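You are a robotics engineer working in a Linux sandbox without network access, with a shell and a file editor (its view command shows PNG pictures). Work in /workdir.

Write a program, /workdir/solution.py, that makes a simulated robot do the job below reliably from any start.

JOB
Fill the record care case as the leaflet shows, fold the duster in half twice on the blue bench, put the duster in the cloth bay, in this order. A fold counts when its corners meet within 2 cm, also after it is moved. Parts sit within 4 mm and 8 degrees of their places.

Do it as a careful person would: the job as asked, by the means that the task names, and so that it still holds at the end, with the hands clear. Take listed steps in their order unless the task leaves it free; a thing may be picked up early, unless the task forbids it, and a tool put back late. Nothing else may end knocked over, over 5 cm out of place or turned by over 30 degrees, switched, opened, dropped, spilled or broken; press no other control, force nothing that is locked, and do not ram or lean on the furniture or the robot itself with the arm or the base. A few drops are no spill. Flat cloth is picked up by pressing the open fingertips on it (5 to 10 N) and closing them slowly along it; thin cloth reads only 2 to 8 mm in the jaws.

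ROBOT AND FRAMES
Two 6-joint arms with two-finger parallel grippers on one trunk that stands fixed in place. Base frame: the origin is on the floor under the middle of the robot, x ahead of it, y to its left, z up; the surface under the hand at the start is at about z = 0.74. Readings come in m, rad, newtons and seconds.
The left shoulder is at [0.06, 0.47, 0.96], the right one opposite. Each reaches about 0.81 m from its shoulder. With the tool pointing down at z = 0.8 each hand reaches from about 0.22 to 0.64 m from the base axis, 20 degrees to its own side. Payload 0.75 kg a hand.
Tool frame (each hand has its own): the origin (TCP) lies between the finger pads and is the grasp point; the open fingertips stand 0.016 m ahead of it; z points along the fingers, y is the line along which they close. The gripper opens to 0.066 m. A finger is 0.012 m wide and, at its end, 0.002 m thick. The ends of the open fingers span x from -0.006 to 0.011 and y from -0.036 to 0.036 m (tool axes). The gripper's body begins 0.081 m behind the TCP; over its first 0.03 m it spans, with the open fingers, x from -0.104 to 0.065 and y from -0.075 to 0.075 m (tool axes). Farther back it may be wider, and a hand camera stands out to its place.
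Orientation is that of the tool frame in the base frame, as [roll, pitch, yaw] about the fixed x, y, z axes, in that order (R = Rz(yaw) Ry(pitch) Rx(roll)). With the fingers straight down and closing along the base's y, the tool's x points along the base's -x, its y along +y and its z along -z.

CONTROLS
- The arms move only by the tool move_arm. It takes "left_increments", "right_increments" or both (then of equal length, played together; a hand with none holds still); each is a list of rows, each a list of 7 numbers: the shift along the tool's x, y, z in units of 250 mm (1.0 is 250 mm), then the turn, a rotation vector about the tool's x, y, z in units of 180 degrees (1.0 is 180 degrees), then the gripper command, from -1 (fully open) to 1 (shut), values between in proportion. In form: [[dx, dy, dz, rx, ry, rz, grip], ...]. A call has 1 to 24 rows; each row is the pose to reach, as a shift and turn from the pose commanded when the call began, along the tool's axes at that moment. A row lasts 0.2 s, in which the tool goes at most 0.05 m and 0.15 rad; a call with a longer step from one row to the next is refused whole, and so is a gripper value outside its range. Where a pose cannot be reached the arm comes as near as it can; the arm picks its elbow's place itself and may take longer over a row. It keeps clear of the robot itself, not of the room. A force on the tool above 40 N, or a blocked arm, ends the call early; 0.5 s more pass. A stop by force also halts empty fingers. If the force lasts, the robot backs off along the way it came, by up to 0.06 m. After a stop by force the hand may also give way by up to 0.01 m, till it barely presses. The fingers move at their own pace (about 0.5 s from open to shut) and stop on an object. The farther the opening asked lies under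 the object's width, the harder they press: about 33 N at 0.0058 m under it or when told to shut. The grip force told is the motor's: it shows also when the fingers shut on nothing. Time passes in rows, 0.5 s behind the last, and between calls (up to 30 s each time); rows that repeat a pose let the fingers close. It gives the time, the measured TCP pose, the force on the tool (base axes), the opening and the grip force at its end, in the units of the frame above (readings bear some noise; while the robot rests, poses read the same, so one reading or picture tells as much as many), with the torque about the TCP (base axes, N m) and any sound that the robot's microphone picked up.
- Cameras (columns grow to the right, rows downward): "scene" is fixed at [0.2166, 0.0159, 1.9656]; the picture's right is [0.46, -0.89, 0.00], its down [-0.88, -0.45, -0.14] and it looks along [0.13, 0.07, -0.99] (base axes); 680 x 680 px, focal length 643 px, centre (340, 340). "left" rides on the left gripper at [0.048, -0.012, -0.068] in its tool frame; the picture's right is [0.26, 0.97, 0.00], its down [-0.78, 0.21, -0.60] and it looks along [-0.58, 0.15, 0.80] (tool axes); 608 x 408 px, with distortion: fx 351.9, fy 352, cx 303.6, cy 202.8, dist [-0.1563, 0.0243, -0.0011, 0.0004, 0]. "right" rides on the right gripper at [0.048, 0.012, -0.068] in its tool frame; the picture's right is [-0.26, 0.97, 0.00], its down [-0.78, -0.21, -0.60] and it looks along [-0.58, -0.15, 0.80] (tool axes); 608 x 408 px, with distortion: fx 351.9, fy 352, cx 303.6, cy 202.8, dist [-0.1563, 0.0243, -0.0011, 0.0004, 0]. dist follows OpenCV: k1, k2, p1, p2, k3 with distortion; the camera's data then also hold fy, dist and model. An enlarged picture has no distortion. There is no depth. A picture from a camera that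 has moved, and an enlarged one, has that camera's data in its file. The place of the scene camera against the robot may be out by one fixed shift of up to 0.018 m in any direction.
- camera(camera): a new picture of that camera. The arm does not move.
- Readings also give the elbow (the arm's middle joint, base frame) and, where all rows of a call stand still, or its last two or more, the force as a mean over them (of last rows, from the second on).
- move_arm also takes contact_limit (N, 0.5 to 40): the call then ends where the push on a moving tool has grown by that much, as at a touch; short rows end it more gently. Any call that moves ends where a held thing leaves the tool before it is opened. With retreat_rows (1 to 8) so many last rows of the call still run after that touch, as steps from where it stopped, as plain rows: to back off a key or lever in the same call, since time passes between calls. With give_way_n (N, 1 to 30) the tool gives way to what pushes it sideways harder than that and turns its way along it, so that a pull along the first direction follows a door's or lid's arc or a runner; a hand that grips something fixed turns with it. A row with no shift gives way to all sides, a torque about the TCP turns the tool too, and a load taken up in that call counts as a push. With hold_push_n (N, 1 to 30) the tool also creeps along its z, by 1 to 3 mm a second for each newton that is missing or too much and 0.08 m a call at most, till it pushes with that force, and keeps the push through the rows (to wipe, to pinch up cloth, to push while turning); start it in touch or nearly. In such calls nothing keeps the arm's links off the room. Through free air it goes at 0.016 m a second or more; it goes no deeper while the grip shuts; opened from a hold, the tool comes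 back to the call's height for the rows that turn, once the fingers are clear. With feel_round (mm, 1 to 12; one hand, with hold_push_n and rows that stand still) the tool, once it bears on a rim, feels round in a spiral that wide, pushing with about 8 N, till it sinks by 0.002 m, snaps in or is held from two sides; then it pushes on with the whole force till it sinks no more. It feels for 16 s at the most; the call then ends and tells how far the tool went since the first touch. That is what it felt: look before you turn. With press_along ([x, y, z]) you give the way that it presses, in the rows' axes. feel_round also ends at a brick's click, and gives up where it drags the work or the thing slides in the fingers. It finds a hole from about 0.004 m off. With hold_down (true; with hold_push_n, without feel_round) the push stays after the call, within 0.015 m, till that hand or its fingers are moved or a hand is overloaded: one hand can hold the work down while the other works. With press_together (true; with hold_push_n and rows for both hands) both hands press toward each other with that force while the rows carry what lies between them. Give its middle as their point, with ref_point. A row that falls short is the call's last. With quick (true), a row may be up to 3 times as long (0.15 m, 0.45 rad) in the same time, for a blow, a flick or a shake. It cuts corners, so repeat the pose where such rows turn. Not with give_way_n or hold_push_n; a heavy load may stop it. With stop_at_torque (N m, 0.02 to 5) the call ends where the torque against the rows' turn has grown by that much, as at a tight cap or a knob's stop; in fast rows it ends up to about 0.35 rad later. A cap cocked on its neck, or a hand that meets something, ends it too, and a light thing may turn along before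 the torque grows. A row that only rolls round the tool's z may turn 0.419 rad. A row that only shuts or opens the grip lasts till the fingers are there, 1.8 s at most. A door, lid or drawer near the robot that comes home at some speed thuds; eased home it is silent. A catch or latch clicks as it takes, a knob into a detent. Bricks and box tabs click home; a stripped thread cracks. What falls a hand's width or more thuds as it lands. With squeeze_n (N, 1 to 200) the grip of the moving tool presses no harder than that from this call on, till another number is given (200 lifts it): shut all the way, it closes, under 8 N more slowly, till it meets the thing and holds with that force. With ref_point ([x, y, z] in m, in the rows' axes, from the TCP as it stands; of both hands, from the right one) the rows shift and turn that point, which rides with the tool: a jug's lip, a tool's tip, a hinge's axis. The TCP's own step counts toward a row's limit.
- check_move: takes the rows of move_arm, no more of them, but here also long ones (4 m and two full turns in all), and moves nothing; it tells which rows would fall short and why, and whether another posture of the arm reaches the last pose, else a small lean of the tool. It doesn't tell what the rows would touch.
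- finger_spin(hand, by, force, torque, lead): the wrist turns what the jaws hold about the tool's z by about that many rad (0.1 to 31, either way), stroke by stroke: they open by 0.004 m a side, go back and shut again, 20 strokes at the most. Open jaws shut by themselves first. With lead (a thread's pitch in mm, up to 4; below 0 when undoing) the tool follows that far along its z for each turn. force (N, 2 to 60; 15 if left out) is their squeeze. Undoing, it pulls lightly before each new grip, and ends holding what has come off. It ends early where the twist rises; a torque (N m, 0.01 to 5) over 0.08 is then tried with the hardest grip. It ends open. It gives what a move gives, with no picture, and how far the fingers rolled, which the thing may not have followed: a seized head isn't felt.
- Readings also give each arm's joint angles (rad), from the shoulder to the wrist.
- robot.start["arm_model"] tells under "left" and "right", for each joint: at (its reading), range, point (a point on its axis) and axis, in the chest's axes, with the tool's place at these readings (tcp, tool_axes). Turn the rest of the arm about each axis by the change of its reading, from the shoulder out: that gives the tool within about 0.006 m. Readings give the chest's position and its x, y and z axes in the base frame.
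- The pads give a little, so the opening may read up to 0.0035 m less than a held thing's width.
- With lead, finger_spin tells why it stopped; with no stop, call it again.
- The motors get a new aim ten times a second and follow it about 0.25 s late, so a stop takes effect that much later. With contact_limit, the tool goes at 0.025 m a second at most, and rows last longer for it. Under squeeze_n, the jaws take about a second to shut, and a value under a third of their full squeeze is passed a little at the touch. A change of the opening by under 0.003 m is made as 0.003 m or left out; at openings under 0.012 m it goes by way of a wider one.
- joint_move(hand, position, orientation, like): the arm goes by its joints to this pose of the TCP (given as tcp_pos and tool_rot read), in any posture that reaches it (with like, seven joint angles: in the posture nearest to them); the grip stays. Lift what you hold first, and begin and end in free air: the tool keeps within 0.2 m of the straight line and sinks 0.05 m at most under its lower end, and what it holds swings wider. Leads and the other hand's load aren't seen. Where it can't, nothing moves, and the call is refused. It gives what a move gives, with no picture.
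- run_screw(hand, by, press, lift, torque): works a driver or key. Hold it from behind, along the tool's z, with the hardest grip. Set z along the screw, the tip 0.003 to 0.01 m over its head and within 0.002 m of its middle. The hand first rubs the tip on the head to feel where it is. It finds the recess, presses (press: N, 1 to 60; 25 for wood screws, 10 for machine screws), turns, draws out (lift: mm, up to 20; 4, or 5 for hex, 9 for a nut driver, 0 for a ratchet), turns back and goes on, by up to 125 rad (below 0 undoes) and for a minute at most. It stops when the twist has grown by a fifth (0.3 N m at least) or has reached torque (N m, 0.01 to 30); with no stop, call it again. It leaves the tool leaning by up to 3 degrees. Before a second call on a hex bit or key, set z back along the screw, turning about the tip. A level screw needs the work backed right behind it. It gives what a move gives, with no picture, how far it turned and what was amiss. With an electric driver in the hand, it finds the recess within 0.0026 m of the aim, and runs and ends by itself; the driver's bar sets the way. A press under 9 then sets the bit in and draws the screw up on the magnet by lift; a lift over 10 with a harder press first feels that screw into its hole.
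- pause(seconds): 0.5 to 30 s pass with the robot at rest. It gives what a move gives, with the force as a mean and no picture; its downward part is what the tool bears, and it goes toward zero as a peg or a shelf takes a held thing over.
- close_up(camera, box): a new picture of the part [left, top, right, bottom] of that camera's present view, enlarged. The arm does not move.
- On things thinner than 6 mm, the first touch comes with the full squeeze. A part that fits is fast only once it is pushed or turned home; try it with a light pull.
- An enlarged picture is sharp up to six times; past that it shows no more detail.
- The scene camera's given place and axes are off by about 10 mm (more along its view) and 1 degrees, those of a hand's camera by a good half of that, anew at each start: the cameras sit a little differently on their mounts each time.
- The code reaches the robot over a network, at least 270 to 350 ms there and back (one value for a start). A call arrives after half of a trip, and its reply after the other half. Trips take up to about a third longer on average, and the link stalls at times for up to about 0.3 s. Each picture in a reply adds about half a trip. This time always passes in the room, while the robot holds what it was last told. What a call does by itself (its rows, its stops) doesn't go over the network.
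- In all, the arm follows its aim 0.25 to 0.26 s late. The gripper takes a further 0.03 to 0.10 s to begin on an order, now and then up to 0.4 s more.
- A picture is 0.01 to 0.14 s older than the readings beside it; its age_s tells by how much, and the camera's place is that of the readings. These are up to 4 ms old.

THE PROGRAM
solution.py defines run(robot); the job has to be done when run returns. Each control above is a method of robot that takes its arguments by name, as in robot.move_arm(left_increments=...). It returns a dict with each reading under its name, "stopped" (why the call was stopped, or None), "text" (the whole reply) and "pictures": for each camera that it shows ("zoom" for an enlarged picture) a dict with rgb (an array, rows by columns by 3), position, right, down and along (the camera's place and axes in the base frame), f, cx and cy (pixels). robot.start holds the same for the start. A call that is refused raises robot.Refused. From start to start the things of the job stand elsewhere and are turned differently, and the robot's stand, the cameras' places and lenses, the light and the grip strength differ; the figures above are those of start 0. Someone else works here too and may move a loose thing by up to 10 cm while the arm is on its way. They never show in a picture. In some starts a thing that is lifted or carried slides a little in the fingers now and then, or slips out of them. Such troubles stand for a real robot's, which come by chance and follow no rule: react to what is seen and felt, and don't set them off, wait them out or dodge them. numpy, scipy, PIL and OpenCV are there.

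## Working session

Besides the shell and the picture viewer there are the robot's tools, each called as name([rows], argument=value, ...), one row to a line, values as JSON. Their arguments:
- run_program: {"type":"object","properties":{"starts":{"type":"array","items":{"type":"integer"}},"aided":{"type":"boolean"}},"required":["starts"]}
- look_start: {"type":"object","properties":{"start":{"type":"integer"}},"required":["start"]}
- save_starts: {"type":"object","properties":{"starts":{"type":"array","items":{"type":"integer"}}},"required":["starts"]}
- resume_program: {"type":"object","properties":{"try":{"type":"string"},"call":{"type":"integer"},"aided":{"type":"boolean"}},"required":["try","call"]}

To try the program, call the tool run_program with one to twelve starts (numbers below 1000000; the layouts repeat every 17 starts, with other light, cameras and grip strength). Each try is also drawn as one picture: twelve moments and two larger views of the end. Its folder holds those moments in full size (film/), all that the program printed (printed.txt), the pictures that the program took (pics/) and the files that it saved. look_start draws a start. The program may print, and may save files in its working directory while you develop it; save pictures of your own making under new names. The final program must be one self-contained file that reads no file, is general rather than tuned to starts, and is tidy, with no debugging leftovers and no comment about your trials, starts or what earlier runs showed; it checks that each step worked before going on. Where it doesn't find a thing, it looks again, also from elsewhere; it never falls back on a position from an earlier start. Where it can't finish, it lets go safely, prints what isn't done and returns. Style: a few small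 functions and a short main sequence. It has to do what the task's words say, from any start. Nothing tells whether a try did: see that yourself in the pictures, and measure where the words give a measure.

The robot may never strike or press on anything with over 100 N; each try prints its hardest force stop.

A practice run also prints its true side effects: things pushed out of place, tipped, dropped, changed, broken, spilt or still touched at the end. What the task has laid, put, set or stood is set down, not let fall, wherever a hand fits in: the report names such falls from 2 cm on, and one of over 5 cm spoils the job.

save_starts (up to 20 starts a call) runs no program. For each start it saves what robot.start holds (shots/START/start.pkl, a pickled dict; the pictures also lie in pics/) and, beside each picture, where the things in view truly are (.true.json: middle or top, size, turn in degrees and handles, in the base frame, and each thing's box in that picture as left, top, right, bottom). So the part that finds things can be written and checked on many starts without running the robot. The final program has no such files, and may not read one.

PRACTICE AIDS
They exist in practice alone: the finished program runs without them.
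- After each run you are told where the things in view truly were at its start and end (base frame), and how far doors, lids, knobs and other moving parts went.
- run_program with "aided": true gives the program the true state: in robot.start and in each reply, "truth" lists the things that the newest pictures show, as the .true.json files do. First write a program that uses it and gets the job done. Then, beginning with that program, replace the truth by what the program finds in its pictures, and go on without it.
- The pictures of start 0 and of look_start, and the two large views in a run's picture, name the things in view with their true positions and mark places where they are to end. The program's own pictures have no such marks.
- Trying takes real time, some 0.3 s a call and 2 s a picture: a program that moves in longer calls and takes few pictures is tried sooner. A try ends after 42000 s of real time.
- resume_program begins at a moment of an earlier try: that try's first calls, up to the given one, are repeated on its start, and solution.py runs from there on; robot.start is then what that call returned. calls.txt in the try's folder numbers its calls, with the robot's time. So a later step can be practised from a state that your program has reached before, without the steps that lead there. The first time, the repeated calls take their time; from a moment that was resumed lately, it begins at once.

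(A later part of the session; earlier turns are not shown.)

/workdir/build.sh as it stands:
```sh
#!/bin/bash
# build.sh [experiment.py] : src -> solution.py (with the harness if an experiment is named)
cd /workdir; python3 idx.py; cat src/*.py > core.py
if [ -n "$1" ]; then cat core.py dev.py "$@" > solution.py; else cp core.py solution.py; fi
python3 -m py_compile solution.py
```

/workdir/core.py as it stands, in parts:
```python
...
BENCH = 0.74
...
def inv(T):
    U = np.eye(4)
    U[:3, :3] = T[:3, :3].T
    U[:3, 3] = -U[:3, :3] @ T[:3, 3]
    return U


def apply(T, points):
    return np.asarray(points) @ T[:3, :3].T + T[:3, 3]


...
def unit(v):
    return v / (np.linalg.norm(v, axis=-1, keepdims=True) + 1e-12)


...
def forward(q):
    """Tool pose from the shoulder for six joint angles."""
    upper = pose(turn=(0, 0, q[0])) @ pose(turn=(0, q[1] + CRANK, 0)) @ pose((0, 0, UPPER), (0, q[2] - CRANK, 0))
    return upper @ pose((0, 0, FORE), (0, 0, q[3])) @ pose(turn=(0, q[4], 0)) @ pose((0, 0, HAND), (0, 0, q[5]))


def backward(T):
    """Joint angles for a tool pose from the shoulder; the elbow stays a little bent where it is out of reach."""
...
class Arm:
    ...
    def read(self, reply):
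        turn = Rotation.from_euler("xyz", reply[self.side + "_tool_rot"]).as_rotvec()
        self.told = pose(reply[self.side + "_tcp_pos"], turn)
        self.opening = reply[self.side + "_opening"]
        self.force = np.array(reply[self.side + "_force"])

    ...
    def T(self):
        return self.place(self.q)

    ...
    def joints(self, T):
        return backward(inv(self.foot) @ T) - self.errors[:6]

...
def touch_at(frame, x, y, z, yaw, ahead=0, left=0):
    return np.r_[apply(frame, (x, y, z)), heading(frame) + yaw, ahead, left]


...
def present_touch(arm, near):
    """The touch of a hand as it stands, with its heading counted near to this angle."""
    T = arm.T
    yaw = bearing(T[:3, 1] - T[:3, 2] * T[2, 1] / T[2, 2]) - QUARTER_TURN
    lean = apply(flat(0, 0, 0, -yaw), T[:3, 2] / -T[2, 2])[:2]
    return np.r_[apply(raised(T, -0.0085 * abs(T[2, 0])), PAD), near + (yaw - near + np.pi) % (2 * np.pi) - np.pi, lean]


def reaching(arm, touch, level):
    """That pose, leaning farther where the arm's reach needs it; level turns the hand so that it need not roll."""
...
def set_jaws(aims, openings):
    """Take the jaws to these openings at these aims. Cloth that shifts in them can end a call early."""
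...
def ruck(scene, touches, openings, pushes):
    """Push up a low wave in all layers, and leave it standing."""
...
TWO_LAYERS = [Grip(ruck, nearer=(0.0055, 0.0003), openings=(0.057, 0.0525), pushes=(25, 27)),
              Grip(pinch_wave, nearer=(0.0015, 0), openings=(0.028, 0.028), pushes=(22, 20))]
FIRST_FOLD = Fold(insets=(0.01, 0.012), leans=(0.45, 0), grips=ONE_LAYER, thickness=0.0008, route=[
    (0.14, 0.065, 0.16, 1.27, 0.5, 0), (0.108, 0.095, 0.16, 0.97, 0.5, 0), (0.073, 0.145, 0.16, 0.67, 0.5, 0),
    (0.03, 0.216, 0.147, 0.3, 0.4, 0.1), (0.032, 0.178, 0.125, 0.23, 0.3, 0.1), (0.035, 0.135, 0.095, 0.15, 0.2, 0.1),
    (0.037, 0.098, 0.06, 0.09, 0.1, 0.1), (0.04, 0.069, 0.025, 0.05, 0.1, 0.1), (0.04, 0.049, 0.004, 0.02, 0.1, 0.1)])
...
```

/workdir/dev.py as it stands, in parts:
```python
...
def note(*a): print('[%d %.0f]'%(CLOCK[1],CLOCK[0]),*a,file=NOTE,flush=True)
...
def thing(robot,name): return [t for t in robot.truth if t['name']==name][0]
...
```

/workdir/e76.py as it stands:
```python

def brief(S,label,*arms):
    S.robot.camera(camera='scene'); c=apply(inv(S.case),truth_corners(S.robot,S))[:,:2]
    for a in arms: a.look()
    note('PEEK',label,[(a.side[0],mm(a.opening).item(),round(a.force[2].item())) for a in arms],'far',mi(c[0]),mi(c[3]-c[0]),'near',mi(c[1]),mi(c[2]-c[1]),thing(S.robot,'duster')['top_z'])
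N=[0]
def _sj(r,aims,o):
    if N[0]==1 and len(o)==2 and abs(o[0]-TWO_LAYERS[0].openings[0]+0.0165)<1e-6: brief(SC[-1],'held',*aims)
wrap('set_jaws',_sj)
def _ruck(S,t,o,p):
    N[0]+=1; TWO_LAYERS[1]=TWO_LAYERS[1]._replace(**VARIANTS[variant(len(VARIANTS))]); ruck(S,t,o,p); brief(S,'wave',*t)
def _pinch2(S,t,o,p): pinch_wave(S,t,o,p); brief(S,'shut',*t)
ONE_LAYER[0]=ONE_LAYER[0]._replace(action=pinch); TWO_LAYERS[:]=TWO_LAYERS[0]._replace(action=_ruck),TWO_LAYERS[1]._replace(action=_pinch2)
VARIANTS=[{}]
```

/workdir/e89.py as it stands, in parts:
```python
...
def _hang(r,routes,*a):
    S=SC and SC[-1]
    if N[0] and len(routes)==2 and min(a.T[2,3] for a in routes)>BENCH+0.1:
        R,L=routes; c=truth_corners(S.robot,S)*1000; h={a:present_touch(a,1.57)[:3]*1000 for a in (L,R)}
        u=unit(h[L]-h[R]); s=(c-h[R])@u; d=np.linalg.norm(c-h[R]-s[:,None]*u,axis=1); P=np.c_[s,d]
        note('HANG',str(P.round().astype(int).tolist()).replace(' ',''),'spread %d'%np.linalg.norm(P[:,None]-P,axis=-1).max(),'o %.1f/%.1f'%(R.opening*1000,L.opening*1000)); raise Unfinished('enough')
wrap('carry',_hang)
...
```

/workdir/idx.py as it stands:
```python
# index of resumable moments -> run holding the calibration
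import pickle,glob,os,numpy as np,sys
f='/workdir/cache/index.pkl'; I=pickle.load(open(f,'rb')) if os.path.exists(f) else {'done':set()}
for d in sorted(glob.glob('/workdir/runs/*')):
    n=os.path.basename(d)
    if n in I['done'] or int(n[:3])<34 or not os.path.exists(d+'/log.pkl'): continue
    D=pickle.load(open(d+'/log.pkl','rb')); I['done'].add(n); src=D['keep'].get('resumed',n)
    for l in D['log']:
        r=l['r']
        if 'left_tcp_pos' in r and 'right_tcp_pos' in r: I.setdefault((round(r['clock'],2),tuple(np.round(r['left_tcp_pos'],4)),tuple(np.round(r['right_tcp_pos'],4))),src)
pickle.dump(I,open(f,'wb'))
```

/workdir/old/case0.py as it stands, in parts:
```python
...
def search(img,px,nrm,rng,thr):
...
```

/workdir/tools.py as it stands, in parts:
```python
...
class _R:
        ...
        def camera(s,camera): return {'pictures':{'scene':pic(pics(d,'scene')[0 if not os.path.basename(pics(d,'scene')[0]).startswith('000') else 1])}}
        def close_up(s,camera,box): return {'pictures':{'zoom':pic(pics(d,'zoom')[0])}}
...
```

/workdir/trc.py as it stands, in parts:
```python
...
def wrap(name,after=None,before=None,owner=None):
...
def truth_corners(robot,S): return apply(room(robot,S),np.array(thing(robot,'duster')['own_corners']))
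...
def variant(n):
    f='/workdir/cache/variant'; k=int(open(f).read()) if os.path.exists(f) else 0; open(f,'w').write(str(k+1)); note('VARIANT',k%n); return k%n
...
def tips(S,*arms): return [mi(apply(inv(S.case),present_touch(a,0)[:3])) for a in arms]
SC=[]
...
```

```bash
cd /workdir; grep -n "pack" e7[0-5].py e8*.py e6*.py | head; cat e41.py; python3 - <<'E'
import sys
sys.argv=['x','163','164','165','169','170','175','176','179']
import io,contextlib
with contextlib.redirect_stdout(io.StringIO()): exec(open('t91.py').read())
print([(int(r[1]),int(r[1])%17,float(s),int(r[3]),int(r[5])) for r,s in zip(R,sk) if s>=0.5])
E
cat > t96.py <<'E'
from t93 import *
for a,x,l,f in ((L,0.173,0,0.1),(R,-0.108,0.1,0.1),(R,-0.108,0.1,-0.05),(R,-0.108,0.1,-0.2),(R,-0.108,0.4,-0.2)):
    t=touch_at(case,x,0.234,0.004,0,l,f); T=reaching(a,t,False); a.told=a.shoulder@forward(a.joints(T)); print(a.side,x,present_touch(a,0).round(2),np.degrees(a.joints(T)).round())
E
python3 t96.py
```

```text
e60.py:3:    S,L,R=packed(robot,which(robot)); v=VARS[variant(len(VARS))]; note(v); pinch2(S,L,R,**v)
e61.py:1:# packing only, with made-up slips on the first carry of some parts
e61.py:19:        try: pack(S,arms); note('DONE'); break
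wrap('stow',lambda r,S,arms: note('DONE'))
run=harness(run)
[(1837, 1, 0.5, -2, 0), (1840, 4, 1.5, -5, 0), (1842, 6, 0.5, -2, 1), (1854, 1, 1.5, -3, 2), (1840, 4, 1.0, -3, 1), (1861, 8, 1.0, -2, 3), (1871, 1, 1.0, -1, 3), (1888, 1, 0.5, -1, 2), (1895, 8, 0.5, -2, 0), (1905, 1, 1.0, -2, 2), (1908, 4, 1.0, -4, 1), (157, 4, 0.5, -2, 3), (204, 0, 1.0, -2, 2), (210, 6, 1.0, -2, 2), (215, 11, 0.5, -1, 2), (1905, 1, 1.5, -4, 3), (1905, 1, 0.5, -2, 3), (157, 4, 1.0, -3, 3), (1840, 4, 0.5, -3, 1), (1854, 1, 2.5, -3, 2), (1871, 1, 1.0, -1, 2), (1905, 1, 0.5, -2, 2), (1927, 6, 1.0, -3, 0), (1942, 4, 1.0, -3, 1), (2041, 1, 1.5, -4, 2), (222, 1, 1.0, -2, 2), (223, 2, 0.5, -3, -1)]
left 0.173 [ 0.57  0.06  0.74 -0.    0.34 -0.07] [-39.  65.  41.   8.  58. -43.]
right -0.108 [ 0.29  0.06  0.74 -0.    0.1   0.1 ] [67. 59. 51. -2. 63. 69.]
right -0.108 [ 0.29  0.06  0.74 -0.    0.13  0.  ] [68. 64. 40. -5. 74. 71.]
right -0.108 [ 0.29  0.06  0.74 -0.    0.29 -0.05] [ 72.  65.  41. -16.  74.  77.]
right -0.108 [ 0.29  0.06  0.74 -0.    0.45 -0.09] [ 75.  66.  41. -24.  75.  84.]
```

```bash
cd /workdir; grep -l "pack" *.py | tr '\n' ' '; python3 - <<'E'
import sys
sys.argv=['x','160','161','162','163','164','165','166','167','168','169','170','175','176','179','188']
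import glob,re,numpy as np
R=[]
for r in sys.argv[1:]:
  for d in sorted(glob.glob('runs/%s_*'%r)):
    t=open(d+'/notes.txt').read()
    m=re.search(r'LIFTED.*?TRUE released (\S+) d .*? top (\S+)',t,re.S)
    if not m: continue
    s=np.array(eval(m.group(1))); R.append((int(d.split('start')[1])%17,(s[3,0]-s[0,0]+s[2,0]-s[1,0])/2,s[3,1]-s[0,1],s[2,1]-s[1,1],float(m.group(2))*1000-740))
R=np.array(R); print()
for l in np.unique(R[:,0]): m=R[:,0]==l; print(int(l),m.sum(),R[m,1:].mean(0).round(1),R[m,1:].std(0).round(1))
E
```

```text
core.py dev.py e44.py e58.py e60.py e61.py e91.py e92r.py f4.py fin.py solution.py tools.py trc.py 
0 1 [ 1. -2.  2.  7.] [0. 0. 0. 0.]
1 34 [ 0.5 -2.   1.2  8.6] [0.8 1.1 1.7 2.4]
2 24 [-0.9 -1.6 -0.6 10. ] [1.2 0.8 2.3 2.4]
3 1 [-2. -1. -2. 11.] [0. 0. 0. 0.]
4 35 [-0.2 -2.3  0.1  8.9] [1.  1.  1.7 2.4]
5 3 [-1.  -1.   0.3  8.3] [0.4 0.  0.9 1.2]
6 21 [-1.1 -1.8 -1.6 10.5] [1.4 1.  2.2 2.3]
7 23 [-2.  -2.  -2.9 12.3] [1.1 1.3 2.3 2. ]
8 22 [-0.6 -2.  -0.5  9.3] [1.1 1.5 1.6 2.8]
9 1 [ 0. -4.  0. 10.] [0. 0. 0. 0.]
10 1 [-1.5 -3.  -3.  11. ] [0. 0. 0. 0.]
11 1 [ 0.5 -1.   2.   8. ] [0. 0. 0. 0.]
12 2 [-0.2 -0.5  0.   8.5] [0.2 0.5 1.  1.5]
16 1 [-3. -1. -4. 12.] [0. 0. 0. 0.]
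```

```bash
cd /workdir; cat co.py; cat > e93.py <<'E'
def offs(S,label,*arms):
    S.robot.camera(camera='scene'); c=apply(inv(S.case),truth_corners(S.robot,S))*1000
    for a in arms: S.robot.close_up(camera=a.side,box=[200,0,500,225])
    note('OFFS %s skew %.1f far %.0f near %.0f top %.0f'%(label,(c[3,0]-c[0,0]+c[2,0]-c[1,0])/2,c[3,1]-c[0,1],c[2,1]-c[1,1],thing(S.robot,'duster')['top_z']*1000-740),*tips(S,*arms),*[present_touch(a,0)[4:].round(2) for a in arms])
F1=[0]; _rel=release; _fold1=fold
def release(S,arms):
    if not F1[0]: return _rel(S,arms)
    F1[0]=0; offs(S,'laid',*arms)
    aims={arm:backward(inv(arm.shoulder)@arm.aim) for arm in arms}
    for o in (0.008,0.014,0.02): set_jaws(aims,(o,o))
    offs(S,'open',*arms); _rel(S,arms); offs(S,'free')
def fold(S,L,R,c,way):
    if way is FIRST_FOLD:
        F1[0]=1; k=variant(len(ROUTES)); note('ROUTE',k); way=way._replace(route=ROUTES[k])
    return _fold1(S,L,R,c,way._replace(thickness=0))
def _ruck(S,t,o,p): N[0]+=1; ruck(S,t,o,p); brief(S,'wave',*t)
TWO_LAYERS[0]=TWO_LAYERS[0]._replace(action=_ruck)
def _hang(r,routes,*a):
    S=SC and SC[-1]
    if N[0] and len(routes)==2 and min(a.T[2,3] for a in routes)>BENCH+0.1:
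        R,L=routes; c=truth_corners(S.robot,S)*1000; h={a:present_touch(a,1.57)[:3]*1000 for a in (L,R)}
        u=unit(h[L]-h[R]); s=(c-h[R])@u; d=np.linalg.norm(c-h[R]-s[:,None]*u,axis=1); P=np.c_[s,d]
        note('HANG spread %d'%np.linalg.norm(P[:,None]-P,axis=-1).max(),'o %.1f/%.1f'%(R.opening*1000,L.opening*1000)); raise SystemError('enough')
wrap('carry',_hang)
LUMP=0.02
def alter(**cols):
    r=np.array(FIRST_FOLD.route,float)
    for k,v in cols.items(): r[-len(v):,'x y z yaw ahead left'.split().index(k)]=v
    return r
E
cat > rv.py <<'E'
ROUTES=[alter(left=[0,-0.1,-0.1]),alter(y=[0.065,0.052]),alter(yaw=[0.26,0.21,0.15,0.09,0.02]),alter(x=[0.022,0.025,0.03,0.036,0.042,0.047])]
E
cat > to.sh <<'E'
#!/bin/bash
for d in /workdir/runs/$1*; do echo "$(grep -o 'ROUTE.*' $d/notes.txt | head -1| cut -c7-) ${d##*start} $(grep -oE 'OFFS .* top [0-9]+|HANG.*' $d/notes.txt | sed -E 's/OFFS //; s/ (skew|far|near|top) / /g' | tr '\n' '|') $(grep -E 'OFFS laid' $d/notes.txt | sed -E 's/.*top [0-9]+//; s/ +/ /g')"; done | sort
E
chmod +x to.sh; echo 0 > cache/variant; ./build.sh tr.py trc.py e76.py e93.py rv.py co.py
```

```text
def peek(S,label,*arms):
    for a in arms: a.look()
    S.robot.camera(camera='scene'); note('PEEK',label,[(a.side[0],mm(a.opening).item(),round(a.force[2].item())) for a in arms],*tips(S,*arms),mi(apply(inv(S.case),truth_corners(S.robot,S))[:,:2]))
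def cloth_only(robot):
    arms=[Arm(robot,'left'),Arm(robot,'right')]
    S=get_ready(robot,arms); KEEP['case']=S.case
    for a in arms: KEEP[a.side]=a.errors; KEEP[a.side+'_bench']=a.bench
    v=S.zoom(apply(S.case,(0.15,0,0)),0.38); S.find_leaflet(v); S.find_parts(v,PARTS)
    return S,arms
def main(robot):
    S,arms=cloth_only(robot)
    with suppress(Unfinished): fold_twice(S,arms)
run=harness(main)
```

```bash
cd /workdir; sed -i "s/raise SystemError('enough')/raise Unfinished('enough')/" e93.py; ./build.sh tr.py trc.py e76.py e93.py rv.py co.py
```

```text
(no output)
```

run_program(starts=[3401,3418,3435,3452,3469,3486,3503,3520,3537,3554,3571,3588], aided=true)

```text
start 3401: the program ran to its end; ended at 342 s after 157 calls; force stops 0; side effects: rk cloth is still touched; picture: runs/215_start3401/film.png
truly, at the start (base frame, m): wash bottle middle [0.651, -0.145, 0.788], turned -109.0 degrees; stylus fluid bottle middle [0.596, -0.24, 0.771], turned -86.0 degrees; stylus brush middle [0.539, -0.373, 0.761], turned -102.0 degrees; record weight middle [0.619, -0.073, 0.762], turned -94.0 degrees; single adapter middle [0.542, -0.129, 0.754], turned -108.0 degrees; bubble level middle [0.643, -0.209, 0.753], turned -93.0 degrees; record brush middle [0.581, 0.018, 0.755], turned -45.0 degrees; spare stylus pod middle [0.547, -0.258, 0.756], turned -78.0 degrees; duster middle [0.47, 0.271, 0.742], its own corners [[0.301, 0.39, 0.741], [0.341, 0.115, 0.741], [0.637, 0.146, 0.741], [0.594, 0.438, 0.741]], 98% lying open; blue bench top [0.625, 0.1, 0.74], turned -90.0 degrees; cloth bay top [0.4, -0.071, 0.746], turned -90.0 degrees; record care case middle [0.4, -0.155, 0.755], turned -90.0 degrees; leaflet middle [0.796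, -0.077, 0.873], turned -91.0 degrees
truly, at the end (base frame, m): wash bottle middle [0.651, -0.145, 0.788], turned -109.0 degrees; stylus fluid bottle middle [0.596, -0.24, 0.771], turned -86.0 degrees; stylus brush middle [0.539, -0.373, 0.761], turned -102.0 degrees; record weight middle [0.619, -0.073, 0.762], turned -94.0 degrees; single adapter middle [0.542, -0.129, 0.754], turned -108.0 degrees; bubble level middle [0.643, -0.209, 0.753], turned -93.0 degrees; record brush middle [0.581, 0.018, 0.755], turned -45.0 degrees; spare stylus pod middle [0.547, -0.258, 0.756], turned -78.0 degrees; duster middle [0.434, 0.133, 0.832], its own corners [[0.44, 0.206, 0.768], [0.416, 0.218, 0.774], [0.411, 0.16, 0.741], [0.465, 0.142, 0.741]], 9% lying open; blue bench top [0.625, 0.1, 0.74], turned -90.0 degrees; record care case middle [0.4, -0.155, 0.755], turned -90.0 degrees; leaflet middle [0.796, -0.077, 0.873], turned -91.0 degrees

start 3418: the program ran to its end; ended at 343 s after 160 calls; force stops 0; side effects: rk cloth is still touched; picture: runs/215_start3418/film.png
truly, at the start (base frame, m): wash bottle middle [0.651, -0.145, 0.788], turned -109.0 degrees; stylus fluid bottle middle [0.597, -0.24, 0.771], turned -86.0 degrees; stylus brush middle [0.54, -0.373, 0.761], turned -102.0 degrees; record weight middle [0.619, -0.072, 0.762], turned -94.0 degrees; single adapter middle [0.542, -0.129, 0.754], turned -108.0 degrees; bubble level middle [0.643, -0.209, 0.753], turned -93.0 degrees; record brush middle [0.581, 0.018, 0.755], turned -45.0 degrees; spare stylus pod middle [0.547, -0.257, 0.756], turned -78.0 degrees; duster middle [0.47, 0.271, 0.742], its own corners [[0.301, 0.39, 0.741], [0.341, 0.115, 0.741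], [0.637, 0.146, 0.741], [0.594, 0.439, 0.741]], 98% lying open; blue bench top [0.625, 0.1, 0.74], turned -90.0 degrees; cloth bay top [0.4, -0.071, 0.746], turned -90.0 degrees; record care case middle [0.4, -0.155, 0.755], turned -90.0 degrees
truly, at the end (base frame, m): wash bottle middle [0.651, -0.145, 0.788], turned -109.0 degrees; stylus fluid bottle middle [0.597, -0.24, 0.771], turned -86.0 degrees; stylus brush middle [0.54, -0.373, 0.761], turned -102.0 degrees; record weight middle [0.619, -0.072, 0.762], turned -94.0 degrees; single adapter middle [0.542, -0.129, 0.754], turned -108.0 degrees; bubble level middle [0.643, -0.209, 0.753], turned -93.0 degrees; record brush middle [0.581, 0.018, 0.755], turned -45.0 degrees; spare stylus pod middle [0.547, -0.257, 0.756], turned -78.0 degrees; duster middle [0.438, 0.145, 0.828], its own corners [[0.446, 0.22, 0.762], [0.417, 0.219, 0.767], [0.426, 0.219, 0.761], [0.434, 0.219, 0.761]], 5% lying open; blue bench top [0.625, 0.1, 0.74], turned -90.0 degrees; cloth bay top [0.4, -0.071, 0.746], turned -90.0 degrees; record care case middle [0.4, -0.155, 0.755], turned -90.0 degrees; leaflet middle [0.796, -0.077, 0.873], turned -91.0 degrees

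start 3435: the program ran to its end; ended at 329 s after 156 calls; force stops 0; side effects: rk cloth is still touched; picture: runs/215_start3435/film.png
truly, at the start (base frame, m): wash bottle middle [0.651, -0.145, 0.788], turned -109.0 degrees; stylus fluid bottle middle [0.596, -0.24, 0.771], turned -86.0 degrees; stylus brush middle [0.539, -0.373, 0.761], turned -102.0 degrees; record weight middle [0.619, -0.073, 0.762], turned -94.0 degrees; single adapter middle [0.542, -0.129, 0.754], turned -108.0 degrees; bubble level middle [0.643, -0.209, 0.753], turned -93.0 degrees; record brush middle [0.581, 0.018, 0.755], turned -45.0 degrees; spare stylus pod middle [0.547, -0.258, 0.756], turned -78.0 degrees; duster middle [0.47, 0.271, 0.742], its own corners [[0.301, 0.39, 0.741], [0.341, 0.115, 0.741], [0.637, 0.146, 0.741], [0.594, 0.438, 0.741]], 98% lying open; blue bench top [0.625, 0.1, 0.74], turned -90.0 degrees; cloth bay top [0.4, -0.071, 0.746], turned -90.0 degrees; record care case middle [0.4, -0.155, 0.755], turned -90.0 degrees
truly, at the end (base frame, m): wash bottle middle [0.651, -0.145, 0.788], turned -109.0 degrees; stylus fluid bottle middle [0.596, -0.24, 0.771], turned -86.0 degrees; stylus brush middle [0.539, -0.373, 0.761], turned -102.0 degrees; record weight middle [0.619, -0.073, 0.762], turned -94.0 degrees; bubble level middle [0.643, -0.209, 0.753], turned -93.0 degrees; record brush middle [0.581, 0.018, 0.755], turned -45.0 degrees; spare stylus pod middle [0.547, -0.258, 0.756], turned -78.0 degrees; duster middle [0.442, 0.145, 0.841], its own corners [[0.455, 0.209, 0.769], [0.426, 0.219, 0.775], [0.44, 0.217, 0.768], [0.452, 0.211, 0.768]], 7% lying open; blue bench top [0.625, 0.1, 0.74], turned -90.0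 degrees; cloth bay top [0.4, -0.071, 0.746], turned -90.0 degrees; record care case middle [0.4, -0.155, 0.755], turned -90.0 degrees; leaflet middle [0.796, -0.077, 0.873], turned -91.0 degrees

start 3452: the program ran to its end; ended at 350 s after 158 calls; force stops 0; side effects: rk cloth is still touched; picture: runs/215_start3452/film.png
truly, at the start (base frame, m): wash bottle middle [0.651, -0.145, 0.788], turned -109.0 degrees; stylus fluid bottle middle [0.597, -0.24, 0.771], turned -86.0 degrees; stylus brush middle [0.54, -0.373, 0.761], turned -102.0 degrees; record weight middle [0.619, -0.072, 0.762], turned -94.0 degrees; single adapter middle [0.542, -0.129, 0.754], turned -108.0 degrees; bubble level middle [0.643, -0.209, 0.753], turned -93.0 degrees; record brush middle [0.581, 0.018, 0.755], turned -45.0 degrees; spare stylus pod middle [0.547, -0.257, 0.756], turned -78.0 degrees; duster middle [0.47, 0.271, 0.742], its own corners [[0.301, 0.39, 0.741], [0.341, 0.115, 0.741], [0.637, 0.146, 0.741], [0.594, 0.439, 0.741]], 98% lying open; blue bench top [0.625, 0.1, 0.74], turned -90.0 degrees; cloth bay top [0.4, -0.071, 0.746], turned -90.0 degrees; record care case middle [0.4, -0.155, 0.755], turned -90.0 degrees
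truly, at the end (base frame, m): wash bottle middle [0.651, -0.145, 0.788], turned -109.0 degrees; stylus fluid bottle middle [0.597, -0.24, 0.771], turned -86.0 degrees; stylus brush middle [0.54, -0.373, 0.761], turned -102.0 degrees; record weight middle [0.619, -0.072, 0.762], turned -94.0 degrees; single adapter middle [0.542, -0.129, 0.754], turned -108.0 degrees; bubble level middle [0.643, -0.209, 0.753], turned -93.0 degrees; record brush middle [0.581, 0.018, 0.755], turned -45.0 degrees; spare stylus pod middle [0.547, -0.257, 0.756], turned -78.0 degrees; duster middle [0.438, 0.147, 0.837], its own corners [[0.453, 0.219, 0.771], [0.424, 0.221, 0.776], [0.438, 0.222, 0.768], [0.452, 0.22, 0.769]], 6% lying open; blue bench top [0.625, 0.1, 0.74], turned -90.0 degrees; cloth bay top [0.4, -0.071, 0.746], turned -90.0 degrees; record care case middle [0.4, -0.155, 0.755], turned -90.0 degrees; leaflet middle [0.796, -0.077, 0.873], turned -91.0 degrees

start 3469: the program ran to its end; ended at 329 s after 156 calls; force stops 0; side effects: rk cloth is still touched; picture: runs/215_start3469/film.png
truly, at the start (base frame, m): wash bottle middle [0.651, -0.145, 0.788], turned -109.0 degrees; stylus fluid bottle middle [0.596, -0.24, 0.771], turned -86.0 degrees; stylus brush middle [0.539, -0.373, 0.761], turned -102.0 degrees; record weight middle [0.619, -0.073, 0.762], turned -94.0 degrees; single adapter middle [0.542, -0.129, 0.754], turned -108.0 degrees; bubble level middle [0.643, -0.209, 0.753], turned -93.0 degrees; record brush middle [0.581, 0.018, 0.755], turned -45.0 degrees; spare stylus pod middle [0.547, -0.258, 0.756], turned -78.0 degrees; duster middle [0.47, 0.271, 0.742], its own corners [[0.301, 0.39, 0.741], [0.341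, 0.115, 0.741], [0.637, 0.146, 0.741], [0.594, 0.438, 0.741]], 98% lying open; blue bench top [0.625, 0.1, 0.74], turned -90.0 degrees; cloth bay top [0.4, -0.071, 0.746], turned -90.0 degrees; record care case middle [0.4, -0.155, 0.755], turned -90.0 degrees
truly, at the end (base frame, m): wash bottle middle [0.651, -0.145, 0.788], turned -109.0 degrees; stylus fluid bottle middle [0.596, -0.24, 0.771], turned -86.0 degrees; stylus brush middle [0.539, -0.373, 0.761], turned -102.0 degrees; record weight middle [0.619, -0.073, 0.762], turned -94.0 degrees; single adapter middle [0.542, -0.129, 0.754], turned -108.0 degrees; bubble level middle [0.643, -0.209, 0.753], turned -93.0 degrees; record brush middle [0.581, 0.018, 0.755], turned -45.0 degrees; spare stylus pod middle [0.547, -0.258, 0.756], turned -78.0 degrees; duster middle [0.431, 0.149, 0.83], its own corners [[0.444, 0.219, 0.763], [0.413, 0.222, 0.769], [0.424, 0.222, 0.761], [0.44, 0.222, 0.762]], 6% lying open; blue bench top [0.625, 0.1, 0.74], turned -90.0 degrees; record care case middle [0.4, -0.155, 0.755], turned -90.0 degrees; leaflet middle [0.796, -0.077, 0.873], turned -91.0 degrees

start 3486: the program ran to its end; ended at 341 s after 161 calls; force stops 0; side effects: rk cloth is still touched; picture: runs/215_start3486/film.png
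truly, at the start (base frame, m): wash bottle middle [0.651, -0.145, 0.788], turned -109.0 degrees; stylus fluid bottle middle [0.596, -0.24, 0.771], turned -86.0 degrees; stylus brush middle [0.539, -0.373, 0.761], turned -102.0 degrees; record weight middle [0.619, -0.073, 0.762], turned -94.0 degrees; single adapter middle [0.542, -0.129, 0.754], turned -108.0 degrees; bubble level middle [0.643, -0.209, 0.753], turned -93.0 degrees; record brush middle [0.581, 0.018, 0.755], turned -45.0 degrees; spare stylus pod middle [0.547, -0.258, 0.756], turned -78.0 degrees; duster middle [0.47, 0.271, 0.742], its own corners [[0.301, 0.39, 0.741], [0.341, 0.115, 0.741], [0.637, 0.146, 0.741], [0.594, 0.438, 0.741]], 98% lying open; blue bench top [0.625, 0.1, 0.74], turned -90.0 degrees; cloth bay top [0.4, -0.071, 0.746], turned -90.0 degrees; record care case middle [0.4, -0.155, 0.755], turned -90.0 degrees; leaflet middle [0.796, -0.077, 0.873], turned -91.0 degrees
truly, at the end (base frame, m): wash bottle middle [0.651, -0.145, 0.788], turned -109.0 degrees; stylus fluid bottle middle [0.596, -0.24, 0.771], turned -86.0 degrees; stylus brush middle [0.539, -0.373, 0.761], turned -102.0 degrees; record weight middle [0.619, -0.073, 0.762], turned -94.0 degrees; single adapter middle [0.542, -0.129, 0.754], turned -108.0 degrees; bubble level middle [0.643, -0.209, 0.753], turned -93.0 degrees; record brush middle [0.581, 0.018, 0.755], turned -45.0 degrees; spare stylus pod middle [0.547, -0.258, 0.756], turned -78.0 degrees; duster middle [0.435, 0.129, 0.828], its own corners [[0.447, 0.197, 0.76], [0.426, 0.208, 0.765], [0.409, 0.163, 0.741], [0.468, 0.162, 0.741]], 9% lying open; blue bench top [0.625, 0.1, 0.74], turned -90.0 degrees; record care case middle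 [0.4, -0.155, 0.755], turned -90.0 degrees; leaflet middle [0.796, -0.077, 0.873], turned -91.0 degrees

start 3503: the program ran to its end; ended at 345 s after 160 calls; force stops 0; side effects: rk cloth is still touched; picture: runs/215_start3503/film.png
truly, at the start (base frame, m): wash bottle middle [0.651, -0.145, 0.788], turned -109.0 degrees; stylus fluid bottle middle [0.597, -0.24, 0.771], turned -86.0 degrees; stylus brush middle [0.54, -0.373, 0.761], turned -102.0 degrees; record weight middle [0.619, -0.072, 0.762], turned -94.0 degrees; single adapter middle [0.542, -0.129, 0.754], turned -108.0 degrees; bubble level middle [0.643, -0.209, 0.753], turned -93.0 degrees; record brush middle [0.581, 0.018, 0.755], turned -45.0 degrees; spare stylus pod middle [0.547, -0.257, 0.756], turned -78.0 degrees; duster middle [0.47, 0.271, 0.742], its own corners [[0.301, 0.39, 0.741], [0.341, 0.115, 0.741], [0.637, 0.146, 0.741], [0.594, 0.439, 0.741]], 98% lying open; blue bench top [0.625, 0.1, 0.74], turned -90.0 degrees; cloth bay top [0.4, -0.071, 0.746], turned -90.0 degrees; record care case middle [0.4, -0.155, 0.755], turned -90.0 degrees; leaflet middle [0.796, -0.077, 0.873], turned -91.0 degrees
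truly, at the end (base frame, m): wash bottle middle [0.651, -0.145, 0.788], turned -109.0 degrees; stylus fluid bottle middle [0.597, -0.24, 0.771], turned -86.0 degrees; stylus brush middle [0.54, -0.373, 0.761], turned -102.0 degrees; record weight middle [0.619, -0.072, 0.762], turned -94.0 degrees; single adapter middle [0.542, -0.129, 0.754], turned -108.0 degrees; bubble level middle [0.643, -0.209, 0.753], turned -93.0 degrees; record brush middle [0.581, 0.018, 0.755], turned -45.0 degrees; spare stylus pod middle [0.547, -0.257, 0.756], turned -78.0 degrees; duster middle [0.439, 0.152, 0.832], its own corners [[0.45, 0.219, 0.763], [0.431, 0.227, 0.769], [0.44, 0.225, 0.761], [0.444, 0.221, 0.761]], 6% lying open; blue bench top [0.625, 0.1, 0.74], turned -90.0 degrees; cloth bay top [0.4, -0.071, 0.746], turned -90.0 degrees; record care case middle [0.4, -0.155, 0.755], turned -90.0 degrees; leaflet middle [0.796, -0.077, 0.873], turned -91.0 degrees

start 3520: the program ran to its end; ended at 335 s after 157 calls; force stops 0; side effects: rk cloth is still touched; picture: runs/215_start3520/film.png
truly, at the start (base frame, m): wash bottle middle [0.651, -0.145, 0.788], turned -109.0 degrees; stylus fluid bottle middle [0.597, -0.24, 0.771], turned -86.0 degrees; stylus brush middle [0.54, -0.373, 0.761], turned -102.0 degrees; record weight middle [0.619, -0.072, 0.762], turned -94.0 degrees; single adapter middle [0.542, -0.129, 0.754], turned -108.0 degrees; bubble level middle [0.643, -0.209, 0.753], turned -93.0 degrees; record brush middle [0.581, 0.018, 0.755], turned -45.0 degrees; spare stylus pod middle [0.547, -0.257, 0.756], turned -78.0 degrees; duster middle [0.47, 0.271, 0.742], its own corners [[0.301, 0.39, 0.741], [0.341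, 0.115, 0.741], [0.637, 0.146, 0.741], [0.594, 0.439, 0.741]], 98% lying open; blue bench top [0.625, 0.1, 0.74], turned -90.0 degrees; cloth bay top [0.4, -0.071, 0.746], turned -90.0 degrees; record care case middle [0.4, -0.155, 0.755], turned -90.0 degrees
truly, at the end (base frame, m): wash bottle middle [0.651, -0.145, 0.788], turned -109.0 degrees; stylus fluid bottle middle [0.597, -0.24, 0.771], turned -86.0 degrees; stylus brush middle [0.54, -0.373, 0.761], turned -102.0 degrees; record weight middle [0.619, -0.072, 0.762], turned -94.0 degrees; single adapter middle [0.542, -0.129, 0.754], turned -108.0 degrees; bubble level middle [0.643, -0.209, 0.753], turned -93.0 degrees; record brush middle [0.581, 0.018, 0.755], turned -45.0 degrees; spare stylus pod middle [0.547, -0.257, 0.756], turned -78.0 degrees; duster middle [0.443, 0.148, 0.837], its own corners [[0.456, 0.219, 0.771], [0.422, 0.219, 0.775], [0.437, 0.218, 0.767], [0.439, 0.22, 0.767]], 6% lying open; blue bench top [0.625, 0.1, 0.74], turned -90.0 degrees; cloth bay top [0.4, -0.071, 0.746], turned -90.0 degrees; record care case middle [0.4, -0.155, 0.755], turned -90.0 degrees; leaflet middle [0.796, -0.077, 0.873], turned -91.0 degrees

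start 3537: the program ran to its end; ended at 331 s after 159 calls; force stops 0; side effects: rk cloth is still touched; picture: runs/215_start3537/film.png
truly, at the start (base frame, m): wash bottle middle [0.651, -0.145, 0.788], turned -109.0 degrees; stylus fluid bottle middle [0.596, -0.24, 0.771], turned -86.0 degrees; stylus brush middle [0.539, -0.373, 0.761], turned -102.0 degrees; record weight middle [0.619, -0.073, 0.762], turned -94.0 degrees; single adapter middle [0.542, -0.129, 0.754], turned -108.0 degrees; bubble level middle [0.643, -0.209, 0.753], turned -93.0 degrees; record brush middle [0.581, 0.018, 0.755], turned -45.0 degrees; spare stylus pod middle [0.547, -0.258, 0.756], turned -78.0 degrees; duster middle [0.47, 0.271, 0.742], its own corners [[0.301, 0.39, 0.741], [0.341, 0.115, 0.741], [0.637, 0.146, 0.741], [0.594, 0.438, 0.741]], 98% lying open; blue bench top [0.625, 0.1, 0.74], turned -90.0 degrees; cloth bay top [0.4, -0.071, 0.746], turned -90.0 degrees; record care case middle [0.4, -0.155, 0.755], turned -90.0 degrees
truly, at the end (base frame, m): wash bottle middle [0.651, -0.145, 0.788], turned -109.0 degrees; stylus fluid bottle middle [0.596, -0.24, 0.771], turned -86.0 degrees; stylus brush middle [0.539, -0.373, 0.761], turned -102.0 degrees; record weight middle [0.619, -0.073, 0.762], turned -94.0 degrees; bubble level middle [0.643, -0.209, 0.753], turned -93.0 degrees; record brush middle [0.581, 0.018, 0.755], turned -45.0 degrees; spare stylus pod middle [0.547, -0.258, 0.756], turned -78.0 degrees; duster middle [0.438, 0.144, 0.83], its own corners [[0.453, 0.216, 0.764], [0.421, 0.219, 0.77], [0.445, 0.217, 0.762], [0.452, 0.217, 0.762]], 6% lying open; blue bench top [0.625, 0.1, 0.74], turned -90.0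 degrees; cloth bay top [0.4, -0.071, 0.746], turned -90.0 degrees; record care case middle [0.4, -0.155, 0.755], turned -90.0 degrees; leaflet middle [0.796, -0.077, 0.873], turned -91.0 degrees

start 3554: the program ran to its end; ended at 347 s after 162 calls; force stops 0; side effects: rk cloth is still touched; picture: runs/215_start3554/film.png
truly, at the start (base frame, m): wash bottle middle [0.651, -0.145, 0.788], turned -109.0 degrees; stylus fluid bottle middle [0.596, -0.24, 0.771], turned -86.0 degrees; stylus brush middle [0.539, -0.373, 0.761], turned -102.0 degrees; record weight middle [0.619, -0.073, 0.762], turned -94.0 degrees; single adapter middle [0.542, -0.129, 0.754], turned -108.0 degrees; bubble level middle [0.643, -0.209, 0.753], turned -93.0 degrees; record brush middle [0.581, 0.018, 0.755], turned -45.0 degrees; spare stylus pod middle [0.547, -0.258, 0.756], turned -78.0 degrees; duster middle [0.47, 0.271, 0.742], its own corners [[0.301, 0.39, 0.741], [0.341, 0.115, 0.741], [0.637, 0.146, 0.741], [0.594, 0.438, 0.741]], 98% lying open; blue bench top [0.625, 0.1, 0.74], turned -90.0 degrees; cloth bay top [0.4, -0.071, 0.746], turned -90.0 degrees; record care case middle [0.4, -0.155, 0.755], turned -90.0 degrees
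truly, at the end (base frame, m): wash bottle middle [0.651, -0.145, 0.788], turned -109.0 degrees; stylus fluid bottle middle [0.596, -0.24, 0.771], turned -86.0 degrees; stylus brush middle [0.539, -0.373, 0.761], turned -102.0 degrees; record weight middle [0.619, -0.073, 0.762], turned -94.0 degrees; single adapter middle [0.542, -0.129, 0.754], turned -108.0 degrees; bubble level middle [0.643, -0.209, 0.753], turned -93.0 degrees; record brush middle [0.581, 0.018, 0.755], turned -45.0 degrees; spare stylus pod middle [0.547, -0.258, 0.756], turned -78.0 degrees; duster middle [0.434, 0.148, 0.828], its own corners [[0.445, 0.217, 0.761], [0.42, 0.222, 0.765], [0.434, 0.221, 0.759], [0.437, 0.22, 0.76]], 6% lying open; blue bench top [0.625, 0.1, 0.74], turned -90.0 degrees; cloth bay top [0.4, -0.071, 0.746], turned -90.0 degrees; record care case middle [0.4, -0.155, 0.755], turned -90.0 degrees; leaflet middle [0.796, -0.077, 0.873], turned -91.0 degrees

start 3571: the program ran to its end; ended at 333 s after 161 calls; force stops 0; side effects: rk cloth is still touched; picture: runs/215_start3571/film.png
truly, at the start (base frame, m): wash bottle middle [0.651, -0.145, 0.788], turned -109.0 degrees; stylus fluid bottle middle [0.596, -0.24, 0.771], turned -86.0 degrees; stylus brush middle [0.539, -0.373, 0.761], turned -102.0 degrees; record weight middle [0.619, -0.073, 0.762], turned -94.0 degrees; single adapter middle [0.542, -0.129, 0.754], turned -108.0 degrees; bubble level middle [0.643, -0.209, 0.753], turned -93.0 degrees; record brush middle [0.581, 0.018, 0.755], turned -45.0 degrees; spare stylus pod middle [0.547, -0.258, 0.756], turned -78.0 degrees; duster middle [0.47, 0.271, 0.742], its own corners [[0.301, 0.39, 0.741], [0.341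, 0.115, 0.741], [0.637, 0.146, 0.741], [0.594, 0.438, 0.741]], 98% lying open; blue bench top [0.625, 0.1, 0.74], turned -90.0 degrees; cloth bay top [0.4, -0.071, 0.746], turned -90.0 degrees; record care case middle [0.4, -0.155, 0.755], turned -90.0 degrees
truly, at the end (base frame, m): wash bottle middle [0.651, -0.145, 0.788], turned -109.0 degrees; stylus fluid bottle middle [0.596, -0.24, 0.771], turned -86.0 degrees; stylus brush middle [0.539, -0.373, 0.761], turned -102.0 degrees; record weight middle [0.619, -0.073, 0.762], turned -94.0 degrees; bubble level middle [0.643, -0.209, 0.753], turned -93.0 degrees; record brush middle [0.581, 0.018, 0.755], turned -45.0 degrees; spare stylus pod middle [0.547, -0.258, 0.756], turned -78.0 degrees; duster middle [0.431, 0.152, 0.831], its own corners [[0.46, 0.227, 0.77], [0.417, 0.228, 0.774], [0.43, 0.227, 0.766], [0.446, 0.22, 0.764]], 8% lying open; blue bench top [0.625, 0.1, 0.74], turned -90.0 degrees; cloth bay top [0.4, -0.071, 0.746], turned -90.0 degrees; record care case middle [0.4, -0.155, 0.755], turned -90.0 degrees; leaflet middle [0.796, -0.077, 0.873], turned -91.0 degrees

start 3588: the program ran to its end; ended at 327 s after 160 calls; force stops 0; side effects: rk cloth is still touched; picture: runs/215_start3588/film.png
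truly, at the start (base frame, m): wash bottle middle [0.651, -0.145, 0.788], turned -109.0 degrees; stylus fluid bottle middle [0.596, -0.24, 0.771], turned -86.0 degrees; stylus brush middle [0.539, -0.373, 0.761], turned -102.0 degrees; record weight middle [0.619, -0.073, 0.762], turned -94.0 degrees; single adapter middle [0.542, -0.129, 0.754], turned -108.0 degrees; bubble level middle [0.643, -0.209, 0.753], turned -93.0 degrees; record brush middle [0.581, 0.018, 0.755], turned -45.0 degrees; spare stylus pod middle [0.547, -0.258, 0.756], turned -78.0 degrees; duster middle [0.47, 0.271, 0.742], its own corners [[0.301, 0.39, 0.741], [0.341, 0.115, 0.741], [0.637, 0.146, 0.741], [0.594, 0.438, 0.741]], 98% lying open; blue bench top [0.625, 0.1, 0.74], turned -90.0 degrees; cloth bay top [0.4, -0.071, 0.746], turned -90.0 degrees; record care case middle [0.4, -0.155, 0.755], turned -90.0 degrees
truly, at the end (base frame, m): wash bottle middle [0.651, -0.145, 0.788], turned -109.0 degrees; stylus fluid bottle middle [0.596, -0.24, 0.771], turned -86.0 degrees; stylus brush middle [0.539, -0.373, 0.761], turned -102.0 degrees; record weight middle [0.619, -0.073, 0.762], turned -94.0 degrees; single adapter middle [0.542, -0.129, 0.754], turned -108.0 degrees; bubble level middle [0.643, -0.209, 0.753], turned -93.0 degrees; record brush middle [0.581, 0.018, 0.755], turned -45.0 degrees; spare stylus pod middle [0.547, -0.258, 0.756], turned -78.0 degrees; duster middle [0.429, 0.149, 0.833], its own corners [[0.456, 0.215, 0.767], [0.411, 0.222, 0.77], [0.424, 0.221, 0.761], [0.454, 0.214, 0.765]], 7% lying open; blue bench top [0.625, 0.1, 0.74], turned -90.0 degrees; cloth bay top [0.4, -0.071, 0.746], turned -90.0 degrees; record care case middle [0.4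, -0.155, 0.755], turned -90.0 degrees; leaflet middle [0.796, -0.077, 0.873], turned -91.0 degrees
```

```bash
cd /workdir; ./to.sh 215
```

```text
0 3469 laid -1.0 -2 -1 24|open -0.5 -2 -2 21|free -0.5 -2 -2 12|HANG spread 5 o 2.1/3.2|  [173,238,8] [-106,238,11] [ 0.2 -0.25] [0.18 0.02]
0 3486 laid 2.5 -3 3 24|open 2.5 -3 3 22|free 2.5 -3 3 11|HANG spread 53 o 2.2/1.8|  [173,239,10] [-106,238,7] [ 0.19 -0.25] [0.18 0.02]
0 3554 laid -1.0 -4 -3 27|open -1.0 -3 -3 19|free -1.0 -3 -3 15|HANG spread 5 o 2.3/3.1|  [176,242,8] [-103,238,16] [ 0.2 -0.25] [0.17 0.02]
1 3452 laid -0.5 -1 -1 26|open -0.5 -1 0 22|free -0.5 -1 0 12|HANG spread 7 o 2.9/3.0|  [173,240,8] [-104,238,10] [ 0.34 -0.08] [0.1 0.11]
1 3503 laid 1.0 -1 2 26|open 1.0 -1 2 14|free 1.0 -1 2 5|HANG spread 9 o 4.2/3.5|  [175,241,6] [-100,244,11] [ 0.35 -0.07] [0.11 0.11]
1 3588 laid 0.5 -2 2 27|open 1.0 -1 3 20|free 1.0 -1 3 7|HANG spread 9 o 2.3/2.3|  [171,242,8] [-106,238,8] [ 0.32 -0.07] [0.1 0.11]
2 3401 laid 1.5 -2 2 24|open 1.5 -1 2 17|free 1.5 -1 2 5|HANG spread 82 o 2.4/2.2|  [174,243,6] [-103,236,11] [ 0.33 -0.07] [0.1 0.11]
2 3537 laid -0.0 -1 2 28|open 0.0 0 2 22|free 0.0 0 2 9|HANG spread 6 o 2.3/2.9|  [174,237,9] [-104,237,12] [ 0.34 -0.08] [0.1 0.11]
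2 3571 laid 1.5 -2 3 25|open 2.0 -1 3 19|free 2.0 -1 3 5|HANG spread 11 o 2.1/2.0|  [173,239,8] [-106,237,9] [ 0.34 -0.08] [0.11 0.11]
3 3418 laid 1.5 -2 3 27|open 1.5 -2 3 22|free 1.5 -1 3 6|HANG spread 4 o 3.4/2.7|  [180,236,6] [-98,238,8] [ 0.36 -0.09] [0.1 0.11]
3 3435 laid -0.5 -2 0 26|open -0.5 -1 0 20|free -0.5 -2 0 8|HANG spread 10 o 2.4/3.1|  [179,237,7] [-100,238,8] [ 0.37 -0.09] [0.1 0.11]
3 3520 laid 1.5 -2 2 25|open 1.0 -1 2 13|free 1.0 -1 2 9|HANG spread 6 o 3.4/3.1|  [178,240,6] [-98,236,10] [ 0.36 -0.09] [0.11 0.11]
```

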